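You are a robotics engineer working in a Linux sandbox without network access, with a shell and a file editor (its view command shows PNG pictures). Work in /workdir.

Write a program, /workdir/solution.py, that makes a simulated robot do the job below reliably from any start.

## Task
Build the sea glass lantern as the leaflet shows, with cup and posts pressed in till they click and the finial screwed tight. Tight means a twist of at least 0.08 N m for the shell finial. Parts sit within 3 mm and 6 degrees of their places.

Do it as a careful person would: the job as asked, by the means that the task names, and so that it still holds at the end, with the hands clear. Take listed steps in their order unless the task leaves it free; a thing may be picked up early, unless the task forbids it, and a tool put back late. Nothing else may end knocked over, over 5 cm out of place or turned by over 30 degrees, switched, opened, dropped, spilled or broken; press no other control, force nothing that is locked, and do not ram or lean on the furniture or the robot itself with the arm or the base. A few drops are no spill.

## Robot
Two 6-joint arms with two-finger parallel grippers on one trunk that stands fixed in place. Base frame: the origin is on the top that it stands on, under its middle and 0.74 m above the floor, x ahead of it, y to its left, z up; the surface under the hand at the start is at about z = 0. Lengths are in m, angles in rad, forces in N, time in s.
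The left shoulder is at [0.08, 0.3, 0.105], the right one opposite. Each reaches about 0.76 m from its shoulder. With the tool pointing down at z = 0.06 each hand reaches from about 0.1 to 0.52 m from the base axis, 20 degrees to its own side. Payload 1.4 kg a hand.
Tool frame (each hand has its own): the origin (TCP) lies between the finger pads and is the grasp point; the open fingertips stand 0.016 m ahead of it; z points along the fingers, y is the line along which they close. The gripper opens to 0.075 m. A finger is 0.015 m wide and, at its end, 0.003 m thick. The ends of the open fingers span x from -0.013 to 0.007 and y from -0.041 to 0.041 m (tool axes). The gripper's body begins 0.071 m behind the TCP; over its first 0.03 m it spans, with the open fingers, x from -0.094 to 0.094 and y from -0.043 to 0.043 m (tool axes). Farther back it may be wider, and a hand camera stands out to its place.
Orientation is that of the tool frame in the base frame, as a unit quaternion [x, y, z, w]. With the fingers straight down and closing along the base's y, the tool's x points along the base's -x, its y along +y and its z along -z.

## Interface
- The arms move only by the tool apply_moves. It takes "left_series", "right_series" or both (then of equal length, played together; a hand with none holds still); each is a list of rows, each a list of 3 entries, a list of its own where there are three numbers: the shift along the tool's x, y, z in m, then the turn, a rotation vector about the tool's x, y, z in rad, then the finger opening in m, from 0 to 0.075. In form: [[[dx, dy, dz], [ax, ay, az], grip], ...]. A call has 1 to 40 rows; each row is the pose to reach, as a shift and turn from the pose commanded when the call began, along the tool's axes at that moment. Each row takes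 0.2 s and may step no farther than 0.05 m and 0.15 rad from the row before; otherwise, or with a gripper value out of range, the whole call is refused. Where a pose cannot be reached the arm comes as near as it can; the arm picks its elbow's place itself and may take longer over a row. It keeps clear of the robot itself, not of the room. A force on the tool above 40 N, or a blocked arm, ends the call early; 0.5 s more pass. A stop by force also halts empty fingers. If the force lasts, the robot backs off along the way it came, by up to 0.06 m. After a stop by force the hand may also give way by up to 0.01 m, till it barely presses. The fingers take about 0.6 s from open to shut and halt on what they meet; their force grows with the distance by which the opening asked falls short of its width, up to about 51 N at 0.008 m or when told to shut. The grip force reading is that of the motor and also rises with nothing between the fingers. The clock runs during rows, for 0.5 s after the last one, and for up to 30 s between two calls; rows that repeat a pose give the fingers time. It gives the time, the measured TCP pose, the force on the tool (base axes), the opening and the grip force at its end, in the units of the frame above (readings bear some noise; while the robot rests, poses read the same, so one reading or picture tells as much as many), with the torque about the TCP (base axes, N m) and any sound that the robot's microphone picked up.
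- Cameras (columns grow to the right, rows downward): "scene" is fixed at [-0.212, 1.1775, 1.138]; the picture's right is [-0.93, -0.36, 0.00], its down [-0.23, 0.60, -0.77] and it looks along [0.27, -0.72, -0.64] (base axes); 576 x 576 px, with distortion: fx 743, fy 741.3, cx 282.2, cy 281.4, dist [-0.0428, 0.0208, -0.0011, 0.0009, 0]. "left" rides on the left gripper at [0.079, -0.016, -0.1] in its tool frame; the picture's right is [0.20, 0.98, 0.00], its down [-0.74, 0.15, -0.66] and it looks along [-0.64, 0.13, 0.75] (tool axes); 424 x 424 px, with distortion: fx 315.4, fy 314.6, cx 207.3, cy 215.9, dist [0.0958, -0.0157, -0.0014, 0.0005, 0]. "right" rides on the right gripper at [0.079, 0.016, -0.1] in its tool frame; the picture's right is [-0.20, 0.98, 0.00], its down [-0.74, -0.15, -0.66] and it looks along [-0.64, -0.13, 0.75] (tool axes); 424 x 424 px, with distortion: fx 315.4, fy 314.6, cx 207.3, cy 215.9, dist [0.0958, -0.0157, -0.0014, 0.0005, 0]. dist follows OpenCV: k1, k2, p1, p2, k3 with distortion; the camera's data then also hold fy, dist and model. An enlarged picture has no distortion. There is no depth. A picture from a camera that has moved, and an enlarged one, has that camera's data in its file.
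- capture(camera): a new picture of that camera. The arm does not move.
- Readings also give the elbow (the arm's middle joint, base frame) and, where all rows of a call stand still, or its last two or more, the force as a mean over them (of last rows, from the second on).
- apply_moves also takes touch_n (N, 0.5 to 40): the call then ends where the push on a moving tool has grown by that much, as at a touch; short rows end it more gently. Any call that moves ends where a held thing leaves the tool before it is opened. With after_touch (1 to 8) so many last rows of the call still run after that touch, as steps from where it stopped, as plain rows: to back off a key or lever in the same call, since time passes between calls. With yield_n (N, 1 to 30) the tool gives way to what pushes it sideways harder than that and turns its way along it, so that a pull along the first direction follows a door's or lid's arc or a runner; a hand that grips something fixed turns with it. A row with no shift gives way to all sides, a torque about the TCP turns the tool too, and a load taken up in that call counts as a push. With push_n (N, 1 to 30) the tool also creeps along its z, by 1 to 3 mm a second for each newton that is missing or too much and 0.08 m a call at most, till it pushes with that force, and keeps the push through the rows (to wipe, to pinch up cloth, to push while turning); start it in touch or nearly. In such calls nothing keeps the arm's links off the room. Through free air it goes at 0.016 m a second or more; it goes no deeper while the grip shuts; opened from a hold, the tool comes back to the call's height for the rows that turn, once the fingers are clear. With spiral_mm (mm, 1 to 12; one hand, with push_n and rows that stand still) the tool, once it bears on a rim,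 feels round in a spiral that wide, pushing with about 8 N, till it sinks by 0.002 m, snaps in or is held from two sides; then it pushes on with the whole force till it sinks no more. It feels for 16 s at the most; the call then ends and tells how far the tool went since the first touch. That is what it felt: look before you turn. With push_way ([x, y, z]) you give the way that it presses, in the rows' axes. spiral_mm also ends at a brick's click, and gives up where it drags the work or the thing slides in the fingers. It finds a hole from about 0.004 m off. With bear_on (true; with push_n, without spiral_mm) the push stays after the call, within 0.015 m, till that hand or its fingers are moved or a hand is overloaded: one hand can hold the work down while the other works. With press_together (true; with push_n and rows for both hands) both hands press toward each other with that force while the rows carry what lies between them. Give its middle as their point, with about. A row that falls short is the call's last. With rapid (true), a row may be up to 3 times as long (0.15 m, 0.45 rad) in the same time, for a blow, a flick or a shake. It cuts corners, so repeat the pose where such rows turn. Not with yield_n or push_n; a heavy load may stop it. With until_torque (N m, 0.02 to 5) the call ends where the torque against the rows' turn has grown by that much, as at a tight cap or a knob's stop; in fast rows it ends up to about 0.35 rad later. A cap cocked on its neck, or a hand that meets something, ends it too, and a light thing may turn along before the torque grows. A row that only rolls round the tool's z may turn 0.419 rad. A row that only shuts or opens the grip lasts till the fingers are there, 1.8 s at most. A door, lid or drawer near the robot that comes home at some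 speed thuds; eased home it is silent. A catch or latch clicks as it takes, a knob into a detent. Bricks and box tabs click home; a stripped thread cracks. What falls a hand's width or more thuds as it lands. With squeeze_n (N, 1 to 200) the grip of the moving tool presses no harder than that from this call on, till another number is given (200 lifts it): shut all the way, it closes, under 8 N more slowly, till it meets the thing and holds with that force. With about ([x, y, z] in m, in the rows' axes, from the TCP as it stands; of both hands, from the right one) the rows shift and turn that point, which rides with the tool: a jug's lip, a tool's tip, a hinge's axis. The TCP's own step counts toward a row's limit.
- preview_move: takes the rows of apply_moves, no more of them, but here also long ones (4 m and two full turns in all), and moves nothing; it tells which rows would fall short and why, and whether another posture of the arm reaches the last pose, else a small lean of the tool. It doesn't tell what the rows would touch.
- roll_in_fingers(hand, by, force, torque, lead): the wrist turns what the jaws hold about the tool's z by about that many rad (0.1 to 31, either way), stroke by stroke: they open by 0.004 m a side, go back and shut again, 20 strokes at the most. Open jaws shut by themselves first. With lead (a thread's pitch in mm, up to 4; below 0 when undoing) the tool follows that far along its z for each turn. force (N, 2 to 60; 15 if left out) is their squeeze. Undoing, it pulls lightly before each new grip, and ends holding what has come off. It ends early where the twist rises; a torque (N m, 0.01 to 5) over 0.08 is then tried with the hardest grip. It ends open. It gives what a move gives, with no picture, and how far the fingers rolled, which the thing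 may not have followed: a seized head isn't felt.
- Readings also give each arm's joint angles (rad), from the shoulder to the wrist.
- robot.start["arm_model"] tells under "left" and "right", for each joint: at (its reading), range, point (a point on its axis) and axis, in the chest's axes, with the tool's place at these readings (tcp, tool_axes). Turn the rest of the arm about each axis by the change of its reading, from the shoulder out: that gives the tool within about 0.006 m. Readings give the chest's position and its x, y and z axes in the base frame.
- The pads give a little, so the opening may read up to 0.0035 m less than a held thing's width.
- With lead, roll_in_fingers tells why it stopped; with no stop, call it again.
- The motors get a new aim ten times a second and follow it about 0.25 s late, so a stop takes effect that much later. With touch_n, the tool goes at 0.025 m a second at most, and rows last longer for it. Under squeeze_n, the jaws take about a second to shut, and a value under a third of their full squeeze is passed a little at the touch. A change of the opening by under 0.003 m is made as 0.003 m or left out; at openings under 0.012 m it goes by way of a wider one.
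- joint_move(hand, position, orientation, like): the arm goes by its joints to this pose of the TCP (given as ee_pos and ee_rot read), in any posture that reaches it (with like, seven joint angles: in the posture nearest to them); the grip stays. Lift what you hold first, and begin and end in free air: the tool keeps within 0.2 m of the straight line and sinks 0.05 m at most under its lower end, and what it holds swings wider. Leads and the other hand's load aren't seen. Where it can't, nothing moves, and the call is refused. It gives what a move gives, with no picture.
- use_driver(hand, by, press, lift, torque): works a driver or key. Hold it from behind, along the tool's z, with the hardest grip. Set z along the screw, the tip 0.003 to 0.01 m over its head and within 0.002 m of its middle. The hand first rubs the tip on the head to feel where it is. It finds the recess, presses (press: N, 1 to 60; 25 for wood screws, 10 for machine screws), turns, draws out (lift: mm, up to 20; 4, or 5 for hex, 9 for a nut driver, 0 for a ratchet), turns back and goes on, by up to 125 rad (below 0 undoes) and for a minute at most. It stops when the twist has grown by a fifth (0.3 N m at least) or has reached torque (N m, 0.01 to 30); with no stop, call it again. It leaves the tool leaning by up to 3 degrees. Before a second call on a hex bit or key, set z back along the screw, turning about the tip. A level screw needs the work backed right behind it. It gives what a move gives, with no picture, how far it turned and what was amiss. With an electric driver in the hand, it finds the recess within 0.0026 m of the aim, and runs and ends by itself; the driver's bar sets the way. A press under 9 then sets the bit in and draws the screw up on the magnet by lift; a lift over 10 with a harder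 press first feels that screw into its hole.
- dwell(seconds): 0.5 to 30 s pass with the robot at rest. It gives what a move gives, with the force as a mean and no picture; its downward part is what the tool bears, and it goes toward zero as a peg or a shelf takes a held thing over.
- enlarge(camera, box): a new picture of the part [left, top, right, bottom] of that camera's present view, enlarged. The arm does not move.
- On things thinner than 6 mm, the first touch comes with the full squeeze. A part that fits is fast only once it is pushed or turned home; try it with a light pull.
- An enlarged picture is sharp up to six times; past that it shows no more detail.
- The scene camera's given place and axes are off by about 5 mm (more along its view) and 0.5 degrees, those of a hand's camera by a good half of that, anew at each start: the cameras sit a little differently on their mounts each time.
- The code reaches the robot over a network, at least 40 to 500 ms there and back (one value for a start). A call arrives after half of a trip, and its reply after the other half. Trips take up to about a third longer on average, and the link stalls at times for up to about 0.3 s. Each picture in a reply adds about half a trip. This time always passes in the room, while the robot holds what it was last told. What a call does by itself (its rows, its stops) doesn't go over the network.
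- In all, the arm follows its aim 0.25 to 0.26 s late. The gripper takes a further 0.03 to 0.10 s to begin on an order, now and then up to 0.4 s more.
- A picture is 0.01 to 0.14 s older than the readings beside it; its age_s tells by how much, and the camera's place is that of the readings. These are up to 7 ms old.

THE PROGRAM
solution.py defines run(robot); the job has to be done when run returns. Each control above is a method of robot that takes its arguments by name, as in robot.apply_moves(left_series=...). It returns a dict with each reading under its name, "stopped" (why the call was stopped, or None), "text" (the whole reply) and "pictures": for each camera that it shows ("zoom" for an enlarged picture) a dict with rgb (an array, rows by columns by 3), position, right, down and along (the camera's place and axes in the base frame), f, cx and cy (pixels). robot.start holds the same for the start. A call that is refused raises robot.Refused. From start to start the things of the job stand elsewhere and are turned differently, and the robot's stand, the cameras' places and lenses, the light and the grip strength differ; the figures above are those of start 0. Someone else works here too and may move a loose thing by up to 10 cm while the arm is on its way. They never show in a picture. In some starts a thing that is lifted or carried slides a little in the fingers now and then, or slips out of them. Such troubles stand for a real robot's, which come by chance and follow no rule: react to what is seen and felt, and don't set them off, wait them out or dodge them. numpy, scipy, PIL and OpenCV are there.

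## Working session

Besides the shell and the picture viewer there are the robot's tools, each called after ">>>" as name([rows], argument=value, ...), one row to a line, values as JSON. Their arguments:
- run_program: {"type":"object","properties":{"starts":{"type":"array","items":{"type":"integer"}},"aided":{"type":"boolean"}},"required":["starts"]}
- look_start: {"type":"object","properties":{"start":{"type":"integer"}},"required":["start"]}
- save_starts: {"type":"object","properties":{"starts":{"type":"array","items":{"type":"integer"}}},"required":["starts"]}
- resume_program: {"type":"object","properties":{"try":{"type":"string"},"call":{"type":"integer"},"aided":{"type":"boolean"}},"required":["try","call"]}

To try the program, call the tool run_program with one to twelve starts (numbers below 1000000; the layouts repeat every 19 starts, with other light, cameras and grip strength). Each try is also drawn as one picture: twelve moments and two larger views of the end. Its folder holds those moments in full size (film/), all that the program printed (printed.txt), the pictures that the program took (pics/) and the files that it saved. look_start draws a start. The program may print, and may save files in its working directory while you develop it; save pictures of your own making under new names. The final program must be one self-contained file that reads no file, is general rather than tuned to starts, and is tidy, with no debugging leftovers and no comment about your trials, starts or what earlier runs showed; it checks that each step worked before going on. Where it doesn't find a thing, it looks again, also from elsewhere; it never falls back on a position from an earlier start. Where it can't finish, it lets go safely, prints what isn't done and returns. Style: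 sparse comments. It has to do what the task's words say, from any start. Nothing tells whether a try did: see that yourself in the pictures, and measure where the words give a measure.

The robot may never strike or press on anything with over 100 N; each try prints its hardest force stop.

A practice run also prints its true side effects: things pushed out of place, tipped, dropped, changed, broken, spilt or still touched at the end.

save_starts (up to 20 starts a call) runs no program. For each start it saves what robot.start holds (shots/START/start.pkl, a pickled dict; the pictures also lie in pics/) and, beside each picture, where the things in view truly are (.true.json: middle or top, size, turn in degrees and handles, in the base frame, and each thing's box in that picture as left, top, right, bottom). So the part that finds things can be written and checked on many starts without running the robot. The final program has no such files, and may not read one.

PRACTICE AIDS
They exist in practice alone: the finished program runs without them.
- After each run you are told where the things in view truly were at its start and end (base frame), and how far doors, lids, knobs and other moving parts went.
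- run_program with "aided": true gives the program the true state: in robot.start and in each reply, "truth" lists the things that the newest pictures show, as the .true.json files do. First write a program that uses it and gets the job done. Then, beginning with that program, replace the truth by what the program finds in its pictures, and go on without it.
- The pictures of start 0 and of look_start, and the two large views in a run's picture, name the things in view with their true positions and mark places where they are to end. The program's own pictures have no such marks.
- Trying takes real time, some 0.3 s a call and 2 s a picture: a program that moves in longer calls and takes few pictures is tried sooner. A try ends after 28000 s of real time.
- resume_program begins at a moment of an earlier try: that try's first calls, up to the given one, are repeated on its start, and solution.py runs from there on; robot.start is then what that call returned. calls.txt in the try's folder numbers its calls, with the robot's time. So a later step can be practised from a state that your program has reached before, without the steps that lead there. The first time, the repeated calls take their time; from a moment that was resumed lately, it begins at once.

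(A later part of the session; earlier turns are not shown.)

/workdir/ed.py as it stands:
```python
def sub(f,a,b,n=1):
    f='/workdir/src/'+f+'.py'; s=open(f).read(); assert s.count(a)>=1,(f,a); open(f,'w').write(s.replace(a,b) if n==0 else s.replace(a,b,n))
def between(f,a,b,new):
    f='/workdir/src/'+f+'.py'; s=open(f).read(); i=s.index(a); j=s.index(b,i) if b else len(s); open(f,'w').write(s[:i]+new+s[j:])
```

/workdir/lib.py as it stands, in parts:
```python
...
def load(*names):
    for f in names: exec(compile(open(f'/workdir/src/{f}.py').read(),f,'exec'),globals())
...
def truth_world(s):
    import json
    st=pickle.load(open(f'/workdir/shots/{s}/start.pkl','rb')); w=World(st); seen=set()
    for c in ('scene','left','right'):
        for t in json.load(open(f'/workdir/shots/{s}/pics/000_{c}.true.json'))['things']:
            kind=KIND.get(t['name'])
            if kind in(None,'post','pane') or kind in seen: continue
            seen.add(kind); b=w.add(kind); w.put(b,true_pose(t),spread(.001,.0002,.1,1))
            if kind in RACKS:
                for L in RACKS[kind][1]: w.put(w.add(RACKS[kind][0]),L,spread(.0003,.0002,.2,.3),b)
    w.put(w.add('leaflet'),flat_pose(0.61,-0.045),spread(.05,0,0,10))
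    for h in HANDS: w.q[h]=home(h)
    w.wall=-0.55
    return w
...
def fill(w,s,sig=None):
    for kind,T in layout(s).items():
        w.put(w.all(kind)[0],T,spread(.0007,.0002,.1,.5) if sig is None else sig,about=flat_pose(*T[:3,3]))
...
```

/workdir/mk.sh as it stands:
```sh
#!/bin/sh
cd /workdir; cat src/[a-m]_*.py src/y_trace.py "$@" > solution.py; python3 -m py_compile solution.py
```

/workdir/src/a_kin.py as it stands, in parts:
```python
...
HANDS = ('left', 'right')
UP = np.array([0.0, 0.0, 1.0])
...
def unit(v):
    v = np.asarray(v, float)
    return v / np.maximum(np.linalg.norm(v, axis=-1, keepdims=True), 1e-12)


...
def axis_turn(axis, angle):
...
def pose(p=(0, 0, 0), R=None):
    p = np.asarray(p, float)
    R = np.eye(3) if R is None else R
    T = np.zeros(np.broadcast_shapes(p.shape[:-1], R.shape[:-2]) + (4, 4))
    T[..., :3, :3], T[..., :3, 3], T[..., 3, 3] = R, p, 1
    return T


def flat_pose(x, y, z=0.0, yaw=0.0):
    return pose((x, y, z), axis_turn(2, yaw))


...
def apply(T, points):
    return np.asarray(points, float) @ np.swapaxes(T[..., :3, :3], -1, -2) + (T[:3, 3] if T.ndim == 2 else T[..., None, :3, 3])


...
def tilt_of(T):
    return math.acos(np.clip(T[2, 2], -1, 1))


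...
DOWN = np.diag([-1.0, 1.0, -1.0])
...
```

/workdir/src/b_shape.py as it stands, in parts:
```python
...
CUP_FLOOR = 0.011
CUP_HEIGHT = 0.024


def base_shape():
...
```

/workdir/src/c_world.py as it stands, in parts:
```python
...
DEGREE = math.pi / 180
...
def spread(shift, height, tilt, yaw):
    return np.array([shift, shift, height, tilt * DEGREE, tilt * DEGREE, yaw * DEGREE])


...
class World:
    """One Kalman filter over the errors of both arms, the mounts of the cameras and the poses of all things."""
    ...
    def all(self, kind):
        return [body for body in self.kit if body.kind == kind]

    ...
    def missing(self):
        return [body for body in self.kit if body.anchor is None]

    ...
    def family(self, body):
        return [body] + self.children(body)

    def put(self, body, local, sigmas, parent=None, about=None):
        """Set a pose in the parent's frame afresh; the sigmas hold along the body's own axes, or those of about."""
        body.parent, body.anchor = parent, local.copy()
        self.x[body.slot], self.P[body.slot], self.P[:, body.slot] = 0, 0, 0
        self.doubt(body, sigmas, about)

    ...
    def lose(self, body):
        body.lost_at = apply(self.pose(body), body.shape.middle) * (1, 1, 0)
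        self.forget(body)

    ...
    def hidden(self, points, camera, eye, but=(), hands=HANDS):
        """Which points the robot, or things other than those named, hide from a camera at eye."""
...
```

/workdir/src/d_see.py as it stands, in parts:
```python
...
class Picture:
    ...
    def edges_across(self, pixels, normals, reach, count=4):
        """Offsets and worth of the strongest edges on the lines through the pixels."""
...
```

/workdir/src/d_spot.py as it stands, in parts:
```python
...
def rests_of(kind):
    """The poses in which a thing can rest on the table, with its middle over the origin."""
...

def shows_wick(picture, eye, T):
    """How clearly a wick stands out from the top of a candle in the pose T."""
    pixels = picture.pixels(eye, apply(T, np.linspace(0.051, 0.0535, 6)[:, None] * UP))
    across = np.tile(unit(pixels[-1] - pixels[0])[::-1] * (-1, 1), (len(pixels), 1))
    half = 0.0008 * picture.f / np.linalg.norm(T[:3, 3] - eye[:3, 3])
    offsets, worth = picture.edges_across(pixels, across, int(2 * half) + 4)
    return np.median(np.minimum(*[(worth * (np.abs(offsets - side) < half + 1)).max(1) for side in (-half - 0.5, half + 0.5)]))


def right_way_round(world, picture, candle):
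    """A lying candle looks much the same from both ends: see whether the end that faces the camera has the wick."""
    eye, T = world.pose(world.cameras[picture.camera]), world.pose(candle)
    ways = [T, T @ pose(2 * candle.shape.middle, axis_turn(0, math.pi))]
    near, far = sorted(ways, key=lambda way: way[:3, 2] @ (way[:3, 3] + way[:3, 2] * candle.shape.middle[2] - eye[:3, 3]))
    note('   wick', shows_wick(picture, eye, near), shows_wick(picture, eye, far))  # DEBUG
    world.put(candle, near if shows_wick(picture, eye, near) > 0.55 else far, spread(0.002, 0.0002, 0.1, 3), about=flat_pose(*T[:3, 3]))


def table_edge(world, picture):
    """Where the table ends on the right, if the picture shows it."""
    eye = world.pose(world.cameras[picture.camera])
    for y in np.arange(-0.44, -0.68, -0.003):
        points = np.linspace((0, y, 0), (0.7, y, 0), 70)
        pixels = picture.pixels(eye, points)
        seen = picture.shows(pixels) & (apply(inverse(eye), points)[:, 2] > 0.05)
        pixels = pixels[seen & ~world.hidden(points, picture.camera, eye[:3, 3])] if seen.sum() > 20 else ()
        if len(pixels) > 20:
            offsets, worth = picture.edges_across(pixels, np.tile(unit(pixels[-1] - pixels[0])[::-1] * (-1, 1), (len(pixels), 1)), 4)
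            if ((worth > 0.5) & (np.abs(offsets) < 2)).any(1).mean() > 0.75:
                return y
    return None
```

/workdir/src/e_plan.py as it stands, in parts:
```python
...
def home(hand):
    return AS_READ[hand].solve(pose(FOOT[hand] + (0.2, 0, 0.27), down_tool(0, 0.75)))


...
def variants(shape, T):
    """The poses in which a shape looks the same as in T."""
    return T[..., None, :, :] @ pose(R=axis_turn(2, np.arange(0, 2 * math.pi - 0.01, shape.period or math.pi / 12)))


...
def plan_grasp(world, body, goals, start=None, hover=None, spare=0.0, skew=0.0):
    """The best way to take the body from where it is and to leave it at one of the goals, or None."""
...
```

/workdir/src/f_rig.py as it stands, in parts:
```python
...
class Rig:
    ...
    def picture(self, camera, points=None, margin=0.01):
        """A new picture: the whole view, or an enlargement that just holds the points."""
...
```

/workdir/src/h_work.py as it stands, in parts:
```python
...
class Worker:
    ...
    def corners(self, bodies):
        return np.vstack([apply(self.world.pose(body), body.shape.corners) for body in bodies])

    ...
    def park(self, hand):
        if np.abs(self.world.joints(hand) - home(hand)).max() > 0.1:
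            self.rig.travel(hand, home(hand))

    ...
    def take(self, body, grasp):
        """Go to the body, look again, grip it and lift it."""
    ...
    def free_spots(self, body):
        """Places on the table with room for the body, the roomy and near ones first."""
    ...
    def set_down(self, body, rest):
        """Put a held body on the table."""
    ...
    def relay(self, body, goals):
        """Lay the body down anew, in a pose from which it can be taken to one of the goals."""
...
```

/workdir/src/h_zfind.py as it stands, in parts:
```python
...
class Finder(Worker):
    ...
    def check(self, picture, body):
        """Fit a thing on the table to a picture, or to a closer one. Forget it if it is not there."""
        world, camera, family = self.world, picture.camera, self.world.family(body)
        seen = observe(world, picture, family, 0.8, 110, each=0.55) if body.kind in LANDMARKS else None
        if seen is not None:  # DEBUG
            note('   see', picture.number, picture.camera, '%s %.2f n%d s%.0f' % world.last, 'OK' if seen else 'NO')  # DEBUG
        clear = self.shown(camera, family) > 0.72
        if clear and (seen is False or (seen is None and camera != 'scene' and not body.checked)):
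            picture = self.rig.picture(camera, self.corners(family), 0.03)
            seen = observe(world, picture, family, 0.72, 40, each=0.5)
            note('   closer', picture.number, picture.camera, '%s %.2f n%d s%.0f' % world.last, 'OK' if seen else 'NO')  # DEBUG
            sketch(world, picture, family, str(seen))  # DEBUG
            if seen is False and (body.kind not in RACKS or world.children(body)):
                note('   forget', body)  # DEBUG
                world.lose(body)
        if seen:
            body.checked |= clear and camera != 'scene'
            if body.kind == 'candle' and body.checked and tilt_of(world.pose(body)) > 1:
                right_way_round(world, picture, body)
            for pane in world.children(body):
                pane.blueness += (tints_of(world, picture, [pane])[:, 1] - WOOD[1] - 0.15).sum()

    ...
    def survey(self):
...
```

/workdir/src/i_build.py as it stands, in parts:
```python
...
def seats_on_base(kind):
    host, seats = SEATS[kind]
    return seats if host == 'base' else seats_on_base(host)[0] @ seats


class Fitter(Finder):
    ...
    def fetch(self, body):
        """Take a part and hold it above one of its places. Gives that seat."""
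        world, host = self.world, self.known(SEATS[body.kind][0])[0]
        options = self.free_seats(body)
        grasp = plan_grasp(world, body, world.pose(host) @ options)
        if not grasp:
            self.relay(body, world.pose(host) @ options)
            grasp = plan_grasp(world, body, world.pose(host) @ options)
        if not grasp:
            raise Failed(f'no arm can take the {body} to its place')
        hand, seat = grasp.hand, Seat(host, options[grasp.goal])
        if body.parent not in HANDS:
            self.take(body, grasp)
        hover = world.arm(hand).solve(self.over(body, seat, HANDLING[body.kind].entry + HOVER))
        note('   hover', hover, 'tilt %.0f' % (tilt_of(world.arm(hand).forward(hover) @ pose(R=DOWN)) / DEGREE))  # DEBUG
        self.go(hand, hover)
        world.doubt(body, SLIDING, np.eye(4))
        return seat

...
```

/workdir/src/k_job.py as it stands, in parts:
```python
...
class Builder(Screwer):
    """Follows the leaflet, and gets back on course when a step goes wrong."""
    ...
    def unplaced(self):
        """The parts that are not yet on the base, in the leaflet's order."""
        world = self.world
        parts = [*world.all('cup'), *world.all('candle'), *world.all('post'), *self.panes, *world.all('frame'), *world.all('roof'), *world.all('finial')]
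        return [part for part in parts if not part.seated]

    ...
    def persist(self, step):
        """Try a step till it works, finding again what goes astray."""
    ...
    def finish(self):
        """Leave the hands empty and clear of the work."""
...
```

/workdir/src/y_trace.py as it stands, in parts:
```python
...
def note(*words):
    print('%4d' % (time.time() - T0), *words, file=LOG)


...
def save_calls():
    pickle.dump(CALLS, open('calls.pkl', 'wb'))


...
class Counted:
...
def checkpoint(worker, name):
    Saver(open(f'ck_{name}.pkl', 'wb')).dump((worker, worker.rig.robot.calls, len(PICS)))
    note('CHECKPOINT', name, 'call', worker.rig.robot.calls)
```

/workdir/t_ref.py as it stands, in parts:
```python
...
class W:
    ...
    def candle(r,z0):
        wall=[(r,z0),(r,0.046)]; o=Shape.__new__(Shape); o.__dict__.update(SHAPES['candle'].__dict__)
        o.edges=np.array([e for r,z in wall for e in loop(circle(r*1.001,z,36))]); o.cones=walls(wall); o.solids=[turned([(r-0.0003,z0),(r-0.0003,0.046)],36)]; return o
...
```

View /workdir/pics/v.png

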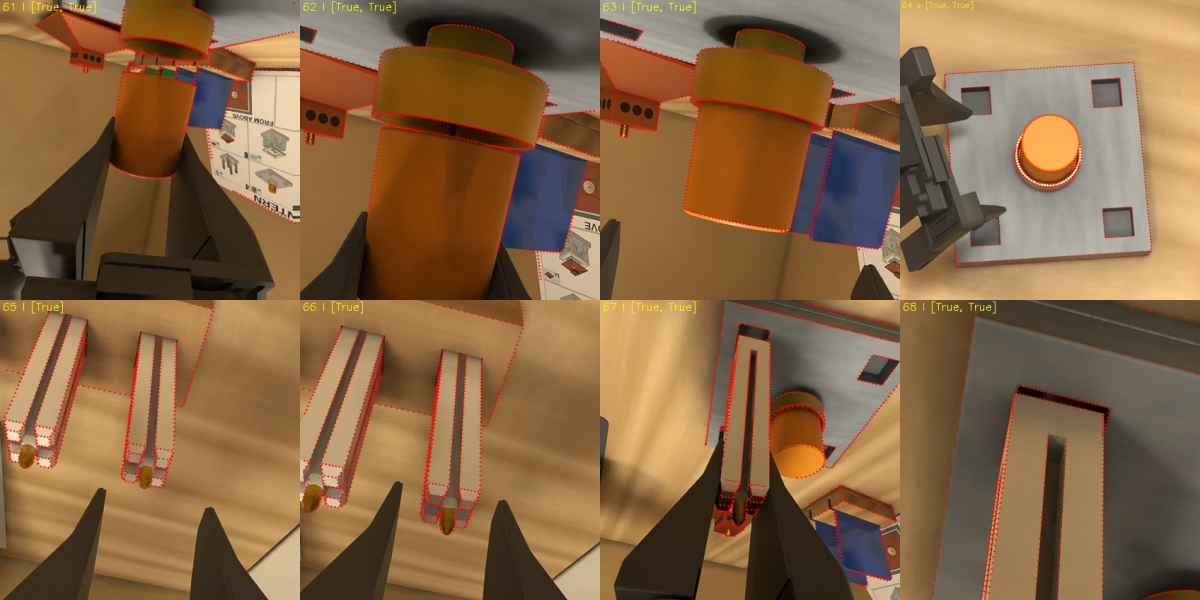

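```bash
cd /workdir && python3 - <<'E'
from ed import *
sub('h_zfind','''                right_way_round(world, picture, body)
''','''                body.checked = right_way_round(world, picture, body)
''')
between('d_spot','def right_way_round','def table_edge','''def right_way_round(world, picture, candle):
    """Tell the ends of a lying candle apart by the wick. False if the end that faces the camera is hidden."""
    eye, T = world.pose(world.cameras[picture.camera]), world.pose(candle)
    ways = [T, T @ pose(2 * candle.shape.middle, axis_turn(0, math.pi))]
    near, far = sorted(ways, key=lambda way: np.linalg.norm(apply(way, WICK[0]) - eye[:3, 3]))
    wick = apply(near, WICK)
    if world.hidden(wick, picture.camera, eye[:3, 3], [candle]).any():
        return False
    pixels = picture.pixels(eye, wick)
    across = np.tile(unit(pixels[-1] - pixels[0])[::-1] * (-1, 1), (len(pixels), 1))
    half = WICK_RADIUS * picture.f / np.linalg.norm(wick[0] - eye[:3, 3])
    offsets, worth = picture.edges_across(pixels, across, int(2 * half) + 4)
    sides = [(worth * (np.abs(offsets - side * (half + 0.5)) < half + 1)).max(1) for side in (-1, 1)]
    note('   wick', np.median(np.minimum(*sides)))  # DEBUG
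    world.put(candle, near if np.median(np.minimum(*sides)) > 0.55 else far, spread(0.002, 0.0002, 0.1, 3), about=flat_pose(*T[:3, 3]))
    return True


''')
between('d_spot','def shows_wick','def right_way_round','')
sub('b_shape','''CUP_HEIGHT = 0.024
''','''CUP_HEIGHT = 0.024
WICK, WICK_RADIUS = np.linspace(0.051, 0.0535, 6)[:, None] * UP, 0.0008
''')
E
cat > src/x_tumble.py <<'E'


def run(robot):
    robot = Counted(robot)
    k = Builder(robot); w = k.world
    rng = np.random.default_rng(int(abs(robot.start['right_ee_pos'][2]) * 1e5))
    try:
        k.survey()
        for kind, ways in (('cup', (1, 2)[:1 + (rng.random() < 0.7)]), ('candle', (1,))):
            b = w.all(kind)[0]
            for way in ways:
                for spot in k.free_spots(b):
                    rests = np.array([flat_pose(*spot, yaw + rng.random()) @ rests_of(kind)[way] for yaw in np.arange(8) * math.pi / 4])
                    options = variants(b.shape, rests).reshape(-1, 4, 4)
                    g = plan_grasp(w, b, options)
                    if g:
                        break
                note('TUMBLE', kind, way, spot)
                k.take(b, g)
                with contextlib.suppress(Astray):
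                    k.set_down(b, options[g.goal])
            b.grasps = []
            k.park(g.hand)
            w.lose(b)
        checkpoint(k, 'tumbled')
        while len(k.unplaced()) > 11:
            k.persist(k.next_step)
    except (Failed, robot.Refused) as trouble:
        print('Stopped', trouble)
    k.finish()
    k.rig.picture('scene', k.corners(w.family(k.base)), 0.03)
    checkpoint(k, 'end')
    save_calls()
E
./mk.sh src/x_tumble.py
```

```text
(no output)
```

>>> run_program(starts=[57,58,60,63])

```text
start 57: the program crashed; ended at 139 s after 81 calls; force stops 0; side effects: none; picture: runs/030_start57/film.png
truly, at the start (base frame, m): lantern base middle [0.213, 0.05, 0.017], turned 94.0 degrees; sea glass pane middle [0.327, -0.299, 0.057], turned -26.0 degrees; sea glass pane middle [0.292, -0.371, 0.057], turned -26.0 degrees; sea glass pane middle [0.31, -0.335, 0.057], turned -26.0 degrees; sea glass pane middle [0.275, -0.407, 0.057], turned -26.0 degrees; votive candle middle [0.386, 0.297, 0.025], turned 121.0 degrees; top frame middle [0.193, 0.246, 0.006], turned 1.0 degrees; lantern roof middle [0.216, -0.125, 0.03], turned -54.0 degrees; corner post middle [0.413, 0.197, 0.07], turned -90.0 degrees; corner post middle [0.413, 0.147, 0.07], turned -90.0 degrees; corner post middle [0.413, 0.097, 0.07], turned -90.0 degrees; corner post middle [0.413, 0.047, 0.07], turned -90.0 degrees; candle cup middle [0.445, -0.032, 0.012], turned 79.0 degrees; shell finial middle [0.441, -0.13, 0.014], turned 75.0 degrees; pane block middle [0.301, -0.353, 0.013], turned -116.0 degrees; post block middle [0.413, 0.122, 0.014], turned -90.0 degrees
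truly, at the end (base frame, m): lantern base middle [0.213, 0.05, 0.017], turned 94.0 degrees; sea glass pane middle [0.327, -0.299, 0.057], turned -26.0 degrees; sea glass pane middle [0.292, -0.371, 0.057], turned -26.0 degrees; sea glass pane middle [0.31, -0.335, 0.057], turned -26.0 degrees; sea glass pane middle [0.275, -0.407, 0.057], turned -26.0 degrees; votive candle middle [0.386, 0.297, 0.025], turned 121.0 degrees; top frame middle [0.193, 0.246, 0.006], turned 1.0 degrees; lantern roof middle [0.216, -0.125, 0.03], turned -54.0 degrees; corner post middle [0.413, 0.197, 0.07], turned -90.0 degrees; corner post middle [0.413, 0.047, 0.07], turned -90.0 degrees; candle cup middle [0.445, -0.036, 0.024], turned -76.0 degrees; shell finial middle [0.441, -0.13, 0.014], turned 75.0 degrees; pane block middle [0.301, -0.353, 0.013], turned -116.0 degrees; post block middle [0.413, 0.122, 0.014], turned -90.0 degrees; lantern leaflet middle [0.619, -0.09, 0.133], turned -90.0 degrees
Traceback (most recent call last):
  File "solution.py", line 2482, in run
    k.take(b, g)
    ~~~~~~^^^^^^
  File "solution.py", line 1583, in take
    world, rig, hand, handling = self.world, self.rig, grasp.hand, HANDLING[body.kind]
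                                                       ^^^^^^^^^^
AttributeError: 'NoneType' object has no attribute 'hand'

start 58: the program crashed; ended at 187 s after 90 calls; force stops 0; side effects: none; picture: runs/030_start58/film.png
truly, at the start (base frame, m): lantern base middle [0.331, -0.098, 0.017], turned -101.0 degrees; sea glass pane middle [0.449, -0.323, 0.057], turned 1.0 degrees; sea glass pane middle [0.451, -0.403, 0.057], turned 1.0 degrees; sea glass pane middle [0.45, -0.363, 0.057], turned 1.0 degrees; sea glass pane middle [0.452, -0.443, 0.057], turned 1.0 degrees; votive candle middle [0.317, 0.035, 0.025], turned -177.0 degrees; top frame middle [0.294, 0.229, 0.006], turned 45.0 degrees; lantern roof middle [0.322, -0.347, 0.03], turned 0.0 degrees; corner post middle [0.461, 0.186, 0.07], turned -100.0 degrees; corner post middle [0.453, 0.137, 0.07], turned -100.0 degrees; corner post middle [0.444, 0.088, 0.07], turned -100.0 degrees; corner post middle [0.435, 0.039, 0.07], turned -100.0 degrees; candle cup middle [0.152, 0.011, 0.012], turned 44.0 degrees; shell finial middle [0.315, -0.475, 0.014], turned 107.0 degrees; post block middle [0.448, 0.112, 0.014], turned -100.0 degrees; pane block middle [0.451, -0.383, 0.013], turned -89.0 degrees
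truly, at the end (base frame, m): 
Traceback (most recent call last):
  File "solution.py", line 2482, in run
    k.take(b, g)
    ~~~~~~^^^^^^
  File "solution.py", line 1583, in take
    world, rig, hand, handling = self.world, self.rig, grasp.hand, HANDLING[body.kind]
                                                       ^^^^^^^^^^
AttributeError: 'NoneType' object has no attribute 'hand'

start 60: the program crashed; ended at 136 s after 68 calls; force stops 0; side effects: none; picture: runs/030_start60/film.png
truly, at the start (base frame, m): lantern base middle [0.184, -0.022, 0.017], turned -82.0 degrees; sea glass pane middle [0.425, -0.232, 0.057], turned -9.0 degrees; sea glass pane middle [0.412, -0.311, 0.057], turned -9.0 degrees; sea glass pane middle [0.419, -0.271, 0.057], turned -9.0 degrees; sea glass pane middle [0.406, -0.35, 0.057], turned -9.0 degrees; votive candle middle [0.16, 0.22, 0.025], turned 99.0 degrees; top frame middle [0.219, 0.346, 0.006], turned 151.0 degrees; lantern roof middle [0.402, -0.033, 0.03], turned 85.0 degrees; corner post middle [0.456, 0.254, 0.07], turned -109.0 degrees; corner post middle [0.44, 0.206, 0.07], turned -109.0 degrees; corner post middle [0.424, 0.159, 0.07], turned -109.0 degrees; corner post middle [0.408, 0.111, 0.07], turned -109.0 degrees; candle cup middle [0.292, 0.125, 0.012], turned -119.0 degrees; shell finial middle [0.292, -0.211, 0.014], turned -61.0 degrees; pane block middle [0.416, -0.291, 0.013], turned -99.0 degrees; post block middle [0.432, 0.182, 0.014], turned -109.0 degrees
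truly, at the end (base frame, m): lantern base middle [0.184, -0.022, 0.017], turned -82.0 degrees; sea glass pane middle [0.425, -0.232, 0.057], turned -9.0 degrees; sea glass pane middle [0.412, -0.311, 0.057], turned -9.0 degrees; sea glass pane middle [0.419, -0.271, 0.057], turned -9.0 degrees; sea glass pane middle [0.406, -0.35, 0.057], turned -9.0 degrees; votive candle middle [0.16, 0.22, 0.025], turned 99.0 degrees; top frame middle [0.219, 0.346, 0.006], turned 151.0 degrees; lantern roof middle [0.402, -0.033, 0.03], turned 85.0 degrees; corner post middle [0.456, 0.254, 0.07], turned -109.0 degrees; corner post middle [0.44, 0.206, 0.07], turned -109.0 degrees; corner post middle [0.424, 0.159, 0.07], turned -109.0 degrees; corner post middle [0.408, 0.111, 0.07], turned -109.0 degrees; candle cup middle [0.332, 0.148, 0.012], turned 101.0 degrees; shell finial middle [0.292, -0.211, 0.014], turned -61.0 degrees; post block middle [0.432, 0.182, 0.014], turned -109.0 degrees; pane block middle [0.416, -0.291, 0.013], turned -99.0 degrees
Traceback (most recent call last):
  File "solution.py", line 2482, in run
    k.take(b, g)
    ~~~~~~^^^^^^
  File "solution.py", line 1583, in take
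    world, rig, hand, handling = self.world, self.rig, grasp.hand, HANDLING[body.kind]
                                                       ^^^^^^^^^^
AttributeError: 'NoneType' object has no attribute 'hand'

start 63: the program crashed; ended at 151 s after 100 calls; force stops 0; side effects: none; picture: runs/030_start63/film.png
truly, at the start (base frame, m): lantern base middle [0.297, 0.06, 0.017], turned 152.0 degrees; sea glass pane middle [0.447, -0.183, 0.057], turned -22.0 degrees; sea glass pane middle [0.417, -0.258, 0.057], turned -22.0 degrees; sea glass pane middle [0.432, -0.221, 0.057], turned -22.0 degrees; sea glass pane middle [0.402, -0.295, 0.057], turned -22.0 degrees; votive candle middle [0.19, 0.216, 0.025], turned 116.0 degrees; top frame middle [0.21, 0.405, 0.006], turned 66.0 degrees; lantern roof middle [0.209, -0.153, 0.03], turned -172.0 degrees; corner post middle [0.415, 0.38, 0.07], turned -117.0 degrees; corner post middle [0.393, 0.335, 0.07], turned -117.0 degrees; corner post middle [0.37, 0.291, 0.07], turned -117.0 degrees; corner post middle [0.348, 0.246, 0.07], turned -117.0 degrees; candle cup middle [0.467, -0.041, 0.012], turned 111.0 degrees; shell finial middle [0.565, -0.286, 0.014], turned -55.0 degrees; pane block middle [0.425, -0.239, 0.013], turned -112.0 degrees; post block middle [0.381, 0.313, 0.014], turned -117.0 degrees
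truly, at the end (base frame, m): lantern base middle [0.297, 0.06, 0.017], turned 152.0 degrees; sea glass pane middle [0.447, -0.183, 0.057], turned -22.0 degrees; sea glass pane middle [0.417, -0.258, 0.057], turned -22.0 degrees; sea glass pane middle [0.432, -0.221, 0.057], turned -22.0 degrees; sea glass pane middle [0.402, -0.295, 0.057], turned -22.0 degrees; votive candle middle [0.19, 0.216, 0.025], turned 116.0 degrees; top frame middle [0.21, 0.405, 0.006], turned 66.0 degrees; lantern roof middle [0.209, -0.153, 0.03], turned -172.0 degrees; corner post middle [0.415, 0.38, 0.07], turned -117.0 degrees; corner post middle [0.393, 0.335, 0.07], turned -117.0 degrees; corner post middle [0.37, 0.291, 0.07], turned -117.0 degrees; candle cup middle [0.467, -0.041, 0.012], turned 111.0 degrees; shell finial middle [0.565, -0.286, 0.014], turned -55.0 degrees; pane block middle [0.425, -0.239, 0.013], turned -112.0 degrees; post block middle [0.381, 0.313, 0.014], turned -117.0 degrees; lantern leaflet middle [0.619, 0.01, 0.133], turned -90.0 degrees
Traceback (most recent call last):
  File "solution.py", line 2482, in run
    k.take(b, g)
    ~~~~~~^^^^^^
  File "solution.py", line 1583, in take
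    world, rig, hand, handling = self.world, self.rig, grasp.hand, HANDLING[body.kind]
                                                       ^^^^^^^^^^
AttributeError: 'NoneType' object has no attribute 'hand'
```

```bash
cd /workdir && for s in 57 58 60 63; do grep -E "TUMBLE|take|miss" runs/030_start$s/log.txt; done; cat > t_tum.py <<'E'
exec(open('lib.py').read())
note=lambda *a:None
kind,way=sys.argv[1],int(sys.argv[2]); rng=np.random.default_rng(0)
for s in (map(int,sys.argv[3:]) if sys.argv[3:] else range(19)):
    st=pickle.load(open(f'shots/{s}/start.pkl','rb')); w=World(st); fill(w,s)
    if w.all('leaflet')[0].anchor is None: w.put(w.all('leaflet')[0],flat_pose(0.615,-0.045),spread(0,0,0,0))
    for b in w.kit: b.checked=True
    for h in HANDS: w.q[h]=home(h)
    w.wall=-0.485 if s in (6,10,11,13,16,18) else -0.58
    k=Builder.__new__(Builder); k.world=w
    if w.missing(): continue
    b=w.all(kind)[0]; w.put(b,flat_pose(*w.pose(b)[:2,3],0,rng.uniform(0,6.28))@rests_of(kind)[way],spread(0,0,0,0))
    goals=variants(b.shape,w.pose(k.base)@seats_on_base(kind))[0]; t=time.time()
    g=plan_grasp(w,b,goals); res=g and g.hand[0]+' tilt %.0f'%(tilt_of(goals[g.goal]@g.tool@pose(R=DOWN))/DEGREE)
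    if not g:
        got=[]; k.take=lambda b,g:got.append(g); k.set_down=lambda b,r:got.append(r)
        try: k.relay(b,goals); res='relay %s to tilt %.0f'%(got[0].hand[0],tilt_of(got[1])/DEGREE)
        except Failed as e: res='FAIL'
    print(s,w.pose(b)[:2,3].round(2),res,'%.0fs'%(time.time()-t),flush=True)
E
(OMP_NUM_THREADS=1 timeout 500 python3 t_tum.py cup 1 > /tmp/r1.txt 2>&1 &  OMP_NUM_THREADS=1 timeout 500 python3 t_tum.py cup 2 > /tmp/r2.txt 2>&1; wait); paste /tmp/r1.txt /tmp/r2.txt
```

```text
 100 TUMBLE cup 1 [ 0.45 -0.03  0.  ]
 100 take cup left tilt 40 [-0.99  0.93  1.16  0.98  0.69 -1.69] 
 107    miss [-0.02 -0.58 -0.46  3.3   0.73 -1.01] gap 46.2 40.4
 122 TUMBLE candle 1 [ 0.38 -0.22  0.  ]
  89 TUMBLE cup 1 [0.18 0.02 0.  ]
  89 take cup left tilt 40 [-0.75  0.26  2.28  0.65 -0.7   1.51] 
  94    miss [-0.1   0.08 -0.03 -0.16 -1.25  0.71] gap 46.2 34.9
 106 TUMBLE cup 2 [ 0.18 -0.1   0.  ]
 106 take cup right tilt 50 [ 1.06 -0.12  2.53 -0.03  0.47  0.43] 
 113    miss [-0.23  0.22  0.   -0.86 -0.09 -2.73] gap 45.9 35.2
 128 TUMBLE candle 1 [0.3  0.38 0.  ]
  78 TUMBLE cup 1 [0.3  0.14 0.  ]
  78 take cup left tilt 45 [-0.79 -0.28  2.67  0.06  0.35  0.39] 
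  85    miss [ 0.57  0.31 -0.18  0.59  3.53  1.97] gap 46.1 36.4
 102 TUMBLE cup 2 [ 0.3 -0.3  0. ]
 131 TUMBLE cup 1 [0.26 0.26 0.  ]
0 [ 0.45 -0.02] r tilt 40 0s	0 [ 0.44 -0.03] relay l to tilt 90 8s
1 [ 0.15 -0.  ] l tilt 40 0s	1 [0.15 0.01] relay l to tilt 90 5s
2 [ 0.4  -0.16] relay r to tilt 90 6s	2 [ 0.41 -0.16] FAIL 9s
3 [0.28 0.12] relay l to tilt 90 6s	3 [0.29 0.12] relay r to tilt 90 7s
4 [ 0.44 -0.03] relay r to tilt 90 7s	4 [ 0.44 -0.04] FAIL 8s
5 [ 0.43 -0.09] relay r to tilt 90 8s	5 [ 0.44 -0.1 ] FAIL 9s
6 [ 0.48 -0.03] r tilt 40 0s	6 [ 0.47 -0.04] FAIL 8s
7 [0.43 0.03] r tilt 40 0s	7 [0.42 0.02] relay l to tilt 90 6s
8 [ 0.48 -0.11] l tilt 40 0s	8 [ 0.47 -0.11] FAIL 9s
9 [ 0.26 -0.01] relay r to tilt 90 7s	9 [ 0.27 -0.02] relay r to tilt 90 7s
10 [ 0.39 -0.11] relay r to tilt 90 5s	10 [ 0.39 -0.12] relay l to tilt 90 6s
12 [ 0.19 -0.01] relay l to tilt 90 7s	12 [ 0.2  -0.01] relay l to tilt 90 7s
13 [0.21 0.24] r tilt 55 0s	13 [0.22 0.23] relay r to tilt 90 5s
14 [0.19 0.35] relay l to tilt 90 9s	14 [0.2  0.36] relay l to tilt 90 10s
15 [0.53 0.21] relay l to tilt 90 6s	15 [0.53 0.2 ] relay l to tilt 90 7s
16 [0.41 0.07] relay l to tilt 90 7s	16 [0.42 0.08] relay r to tilt 90 7s
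17 [ 0.15 -0.11] r tilt 55 0s	17 [ 0.16 -0.12] relay r to tilt 90 6s
18 [0.24 0.16] l tilt 55 0s	18 [0.23 0.16] relay l to tilt 90 6s
```

```bash
cd /workdir && cat mk.sh && wc -l src/*.py && cat src/x_tumble.py && ls runs | tail -20
```

```text
#!/bin/sh
cd /workdir; cat src/[a-m]_*.py src/y_trace.py "$@" > solution.py; python3 -m py_compile solution.py
   193 src/a_kin.py
   220 src/b_shape.py
   284 src/c_world.py
   208 src/d_see.py
   148 src/d_spot.py
   283 src/e_plan.py
   149 src/f_rig.py
   197 src/h_work.py
   140 src/h_zfind.py
   255 src/i_build.py
   135 src/j_screw.py
   160 src/k_job.py
    62 src/x_collect.py
    43 src/x_collect2.py
    20 src/x_collect3.py
    14 src/x_fin.py
    11 src/x_fric.py
    35 src/x_one.py
    40 src/x_pos.py
    21 src/x_prev.py
    36 src/x_rig.py
    19 src/x_seed.py
    55 src/x_self.py
    18 src/x_settle.py
    17 src/x_survey.py
     8 src/x_survey2.py
    33 src/x_tumble.py
    13 src/x_two.py
    91 src/y_trace.py
  2908 total


def run(robot):
    robot = Counted(robot)
    k = Builder(robot); w = k.world
    rng = np.random.default_rng(int(abs(robot.start['right_ee_pos'][2]) * 1e5))
    try:
        k.survey()
        for kind, ways in (('cup', (1, 2)[:1 + (rng.random() < 0.7)]), ('candle', (1,))):
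            b = w.all(kind)[0]
            for way in ways:
                for spot in k.free_spots(b):
                    rests = np.array([flat_pose(*spot, yaw + rng.random()) @ rests_of(kind)[way] for yaw in np.arange(8) * math.pi / 4])
                    options = variants(b.shape, rests).reshape(-1, 4, 4)
                    g = plan_grasp(w, b, options)
                    if g:
                        break
                note('TUMBLE', kind, way, spot)
                k.take(b, g)
                with contextlib.suppress(Astray):
                    k.set_down(b, options[g.goal])
            b.grasps = []
            k.park(g.hand)
            w.lose(b)
        checkpoint(k, 'tumbled')
        while len(k.unplaced()) > 11:
            k.persist(k.next_step)
    except (Failed, robot.Refused) as trouble:
        print('Stopped', trouble)
    k.finish()
    k.rig.picture('scene', k.corners(w.family(k.base)), 0.03)
    checkpoint(k, 'end')
    save_calls()
028_start6
028_start60
028_start61
028_start62
029_start59
029_start62
029_start63
029_start64
029_start65
029_start66
029_start67
029_start68
029_start69
029_start70
029_start71
029_start72
030_start57
030_start58
030_start60
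030_start63
```

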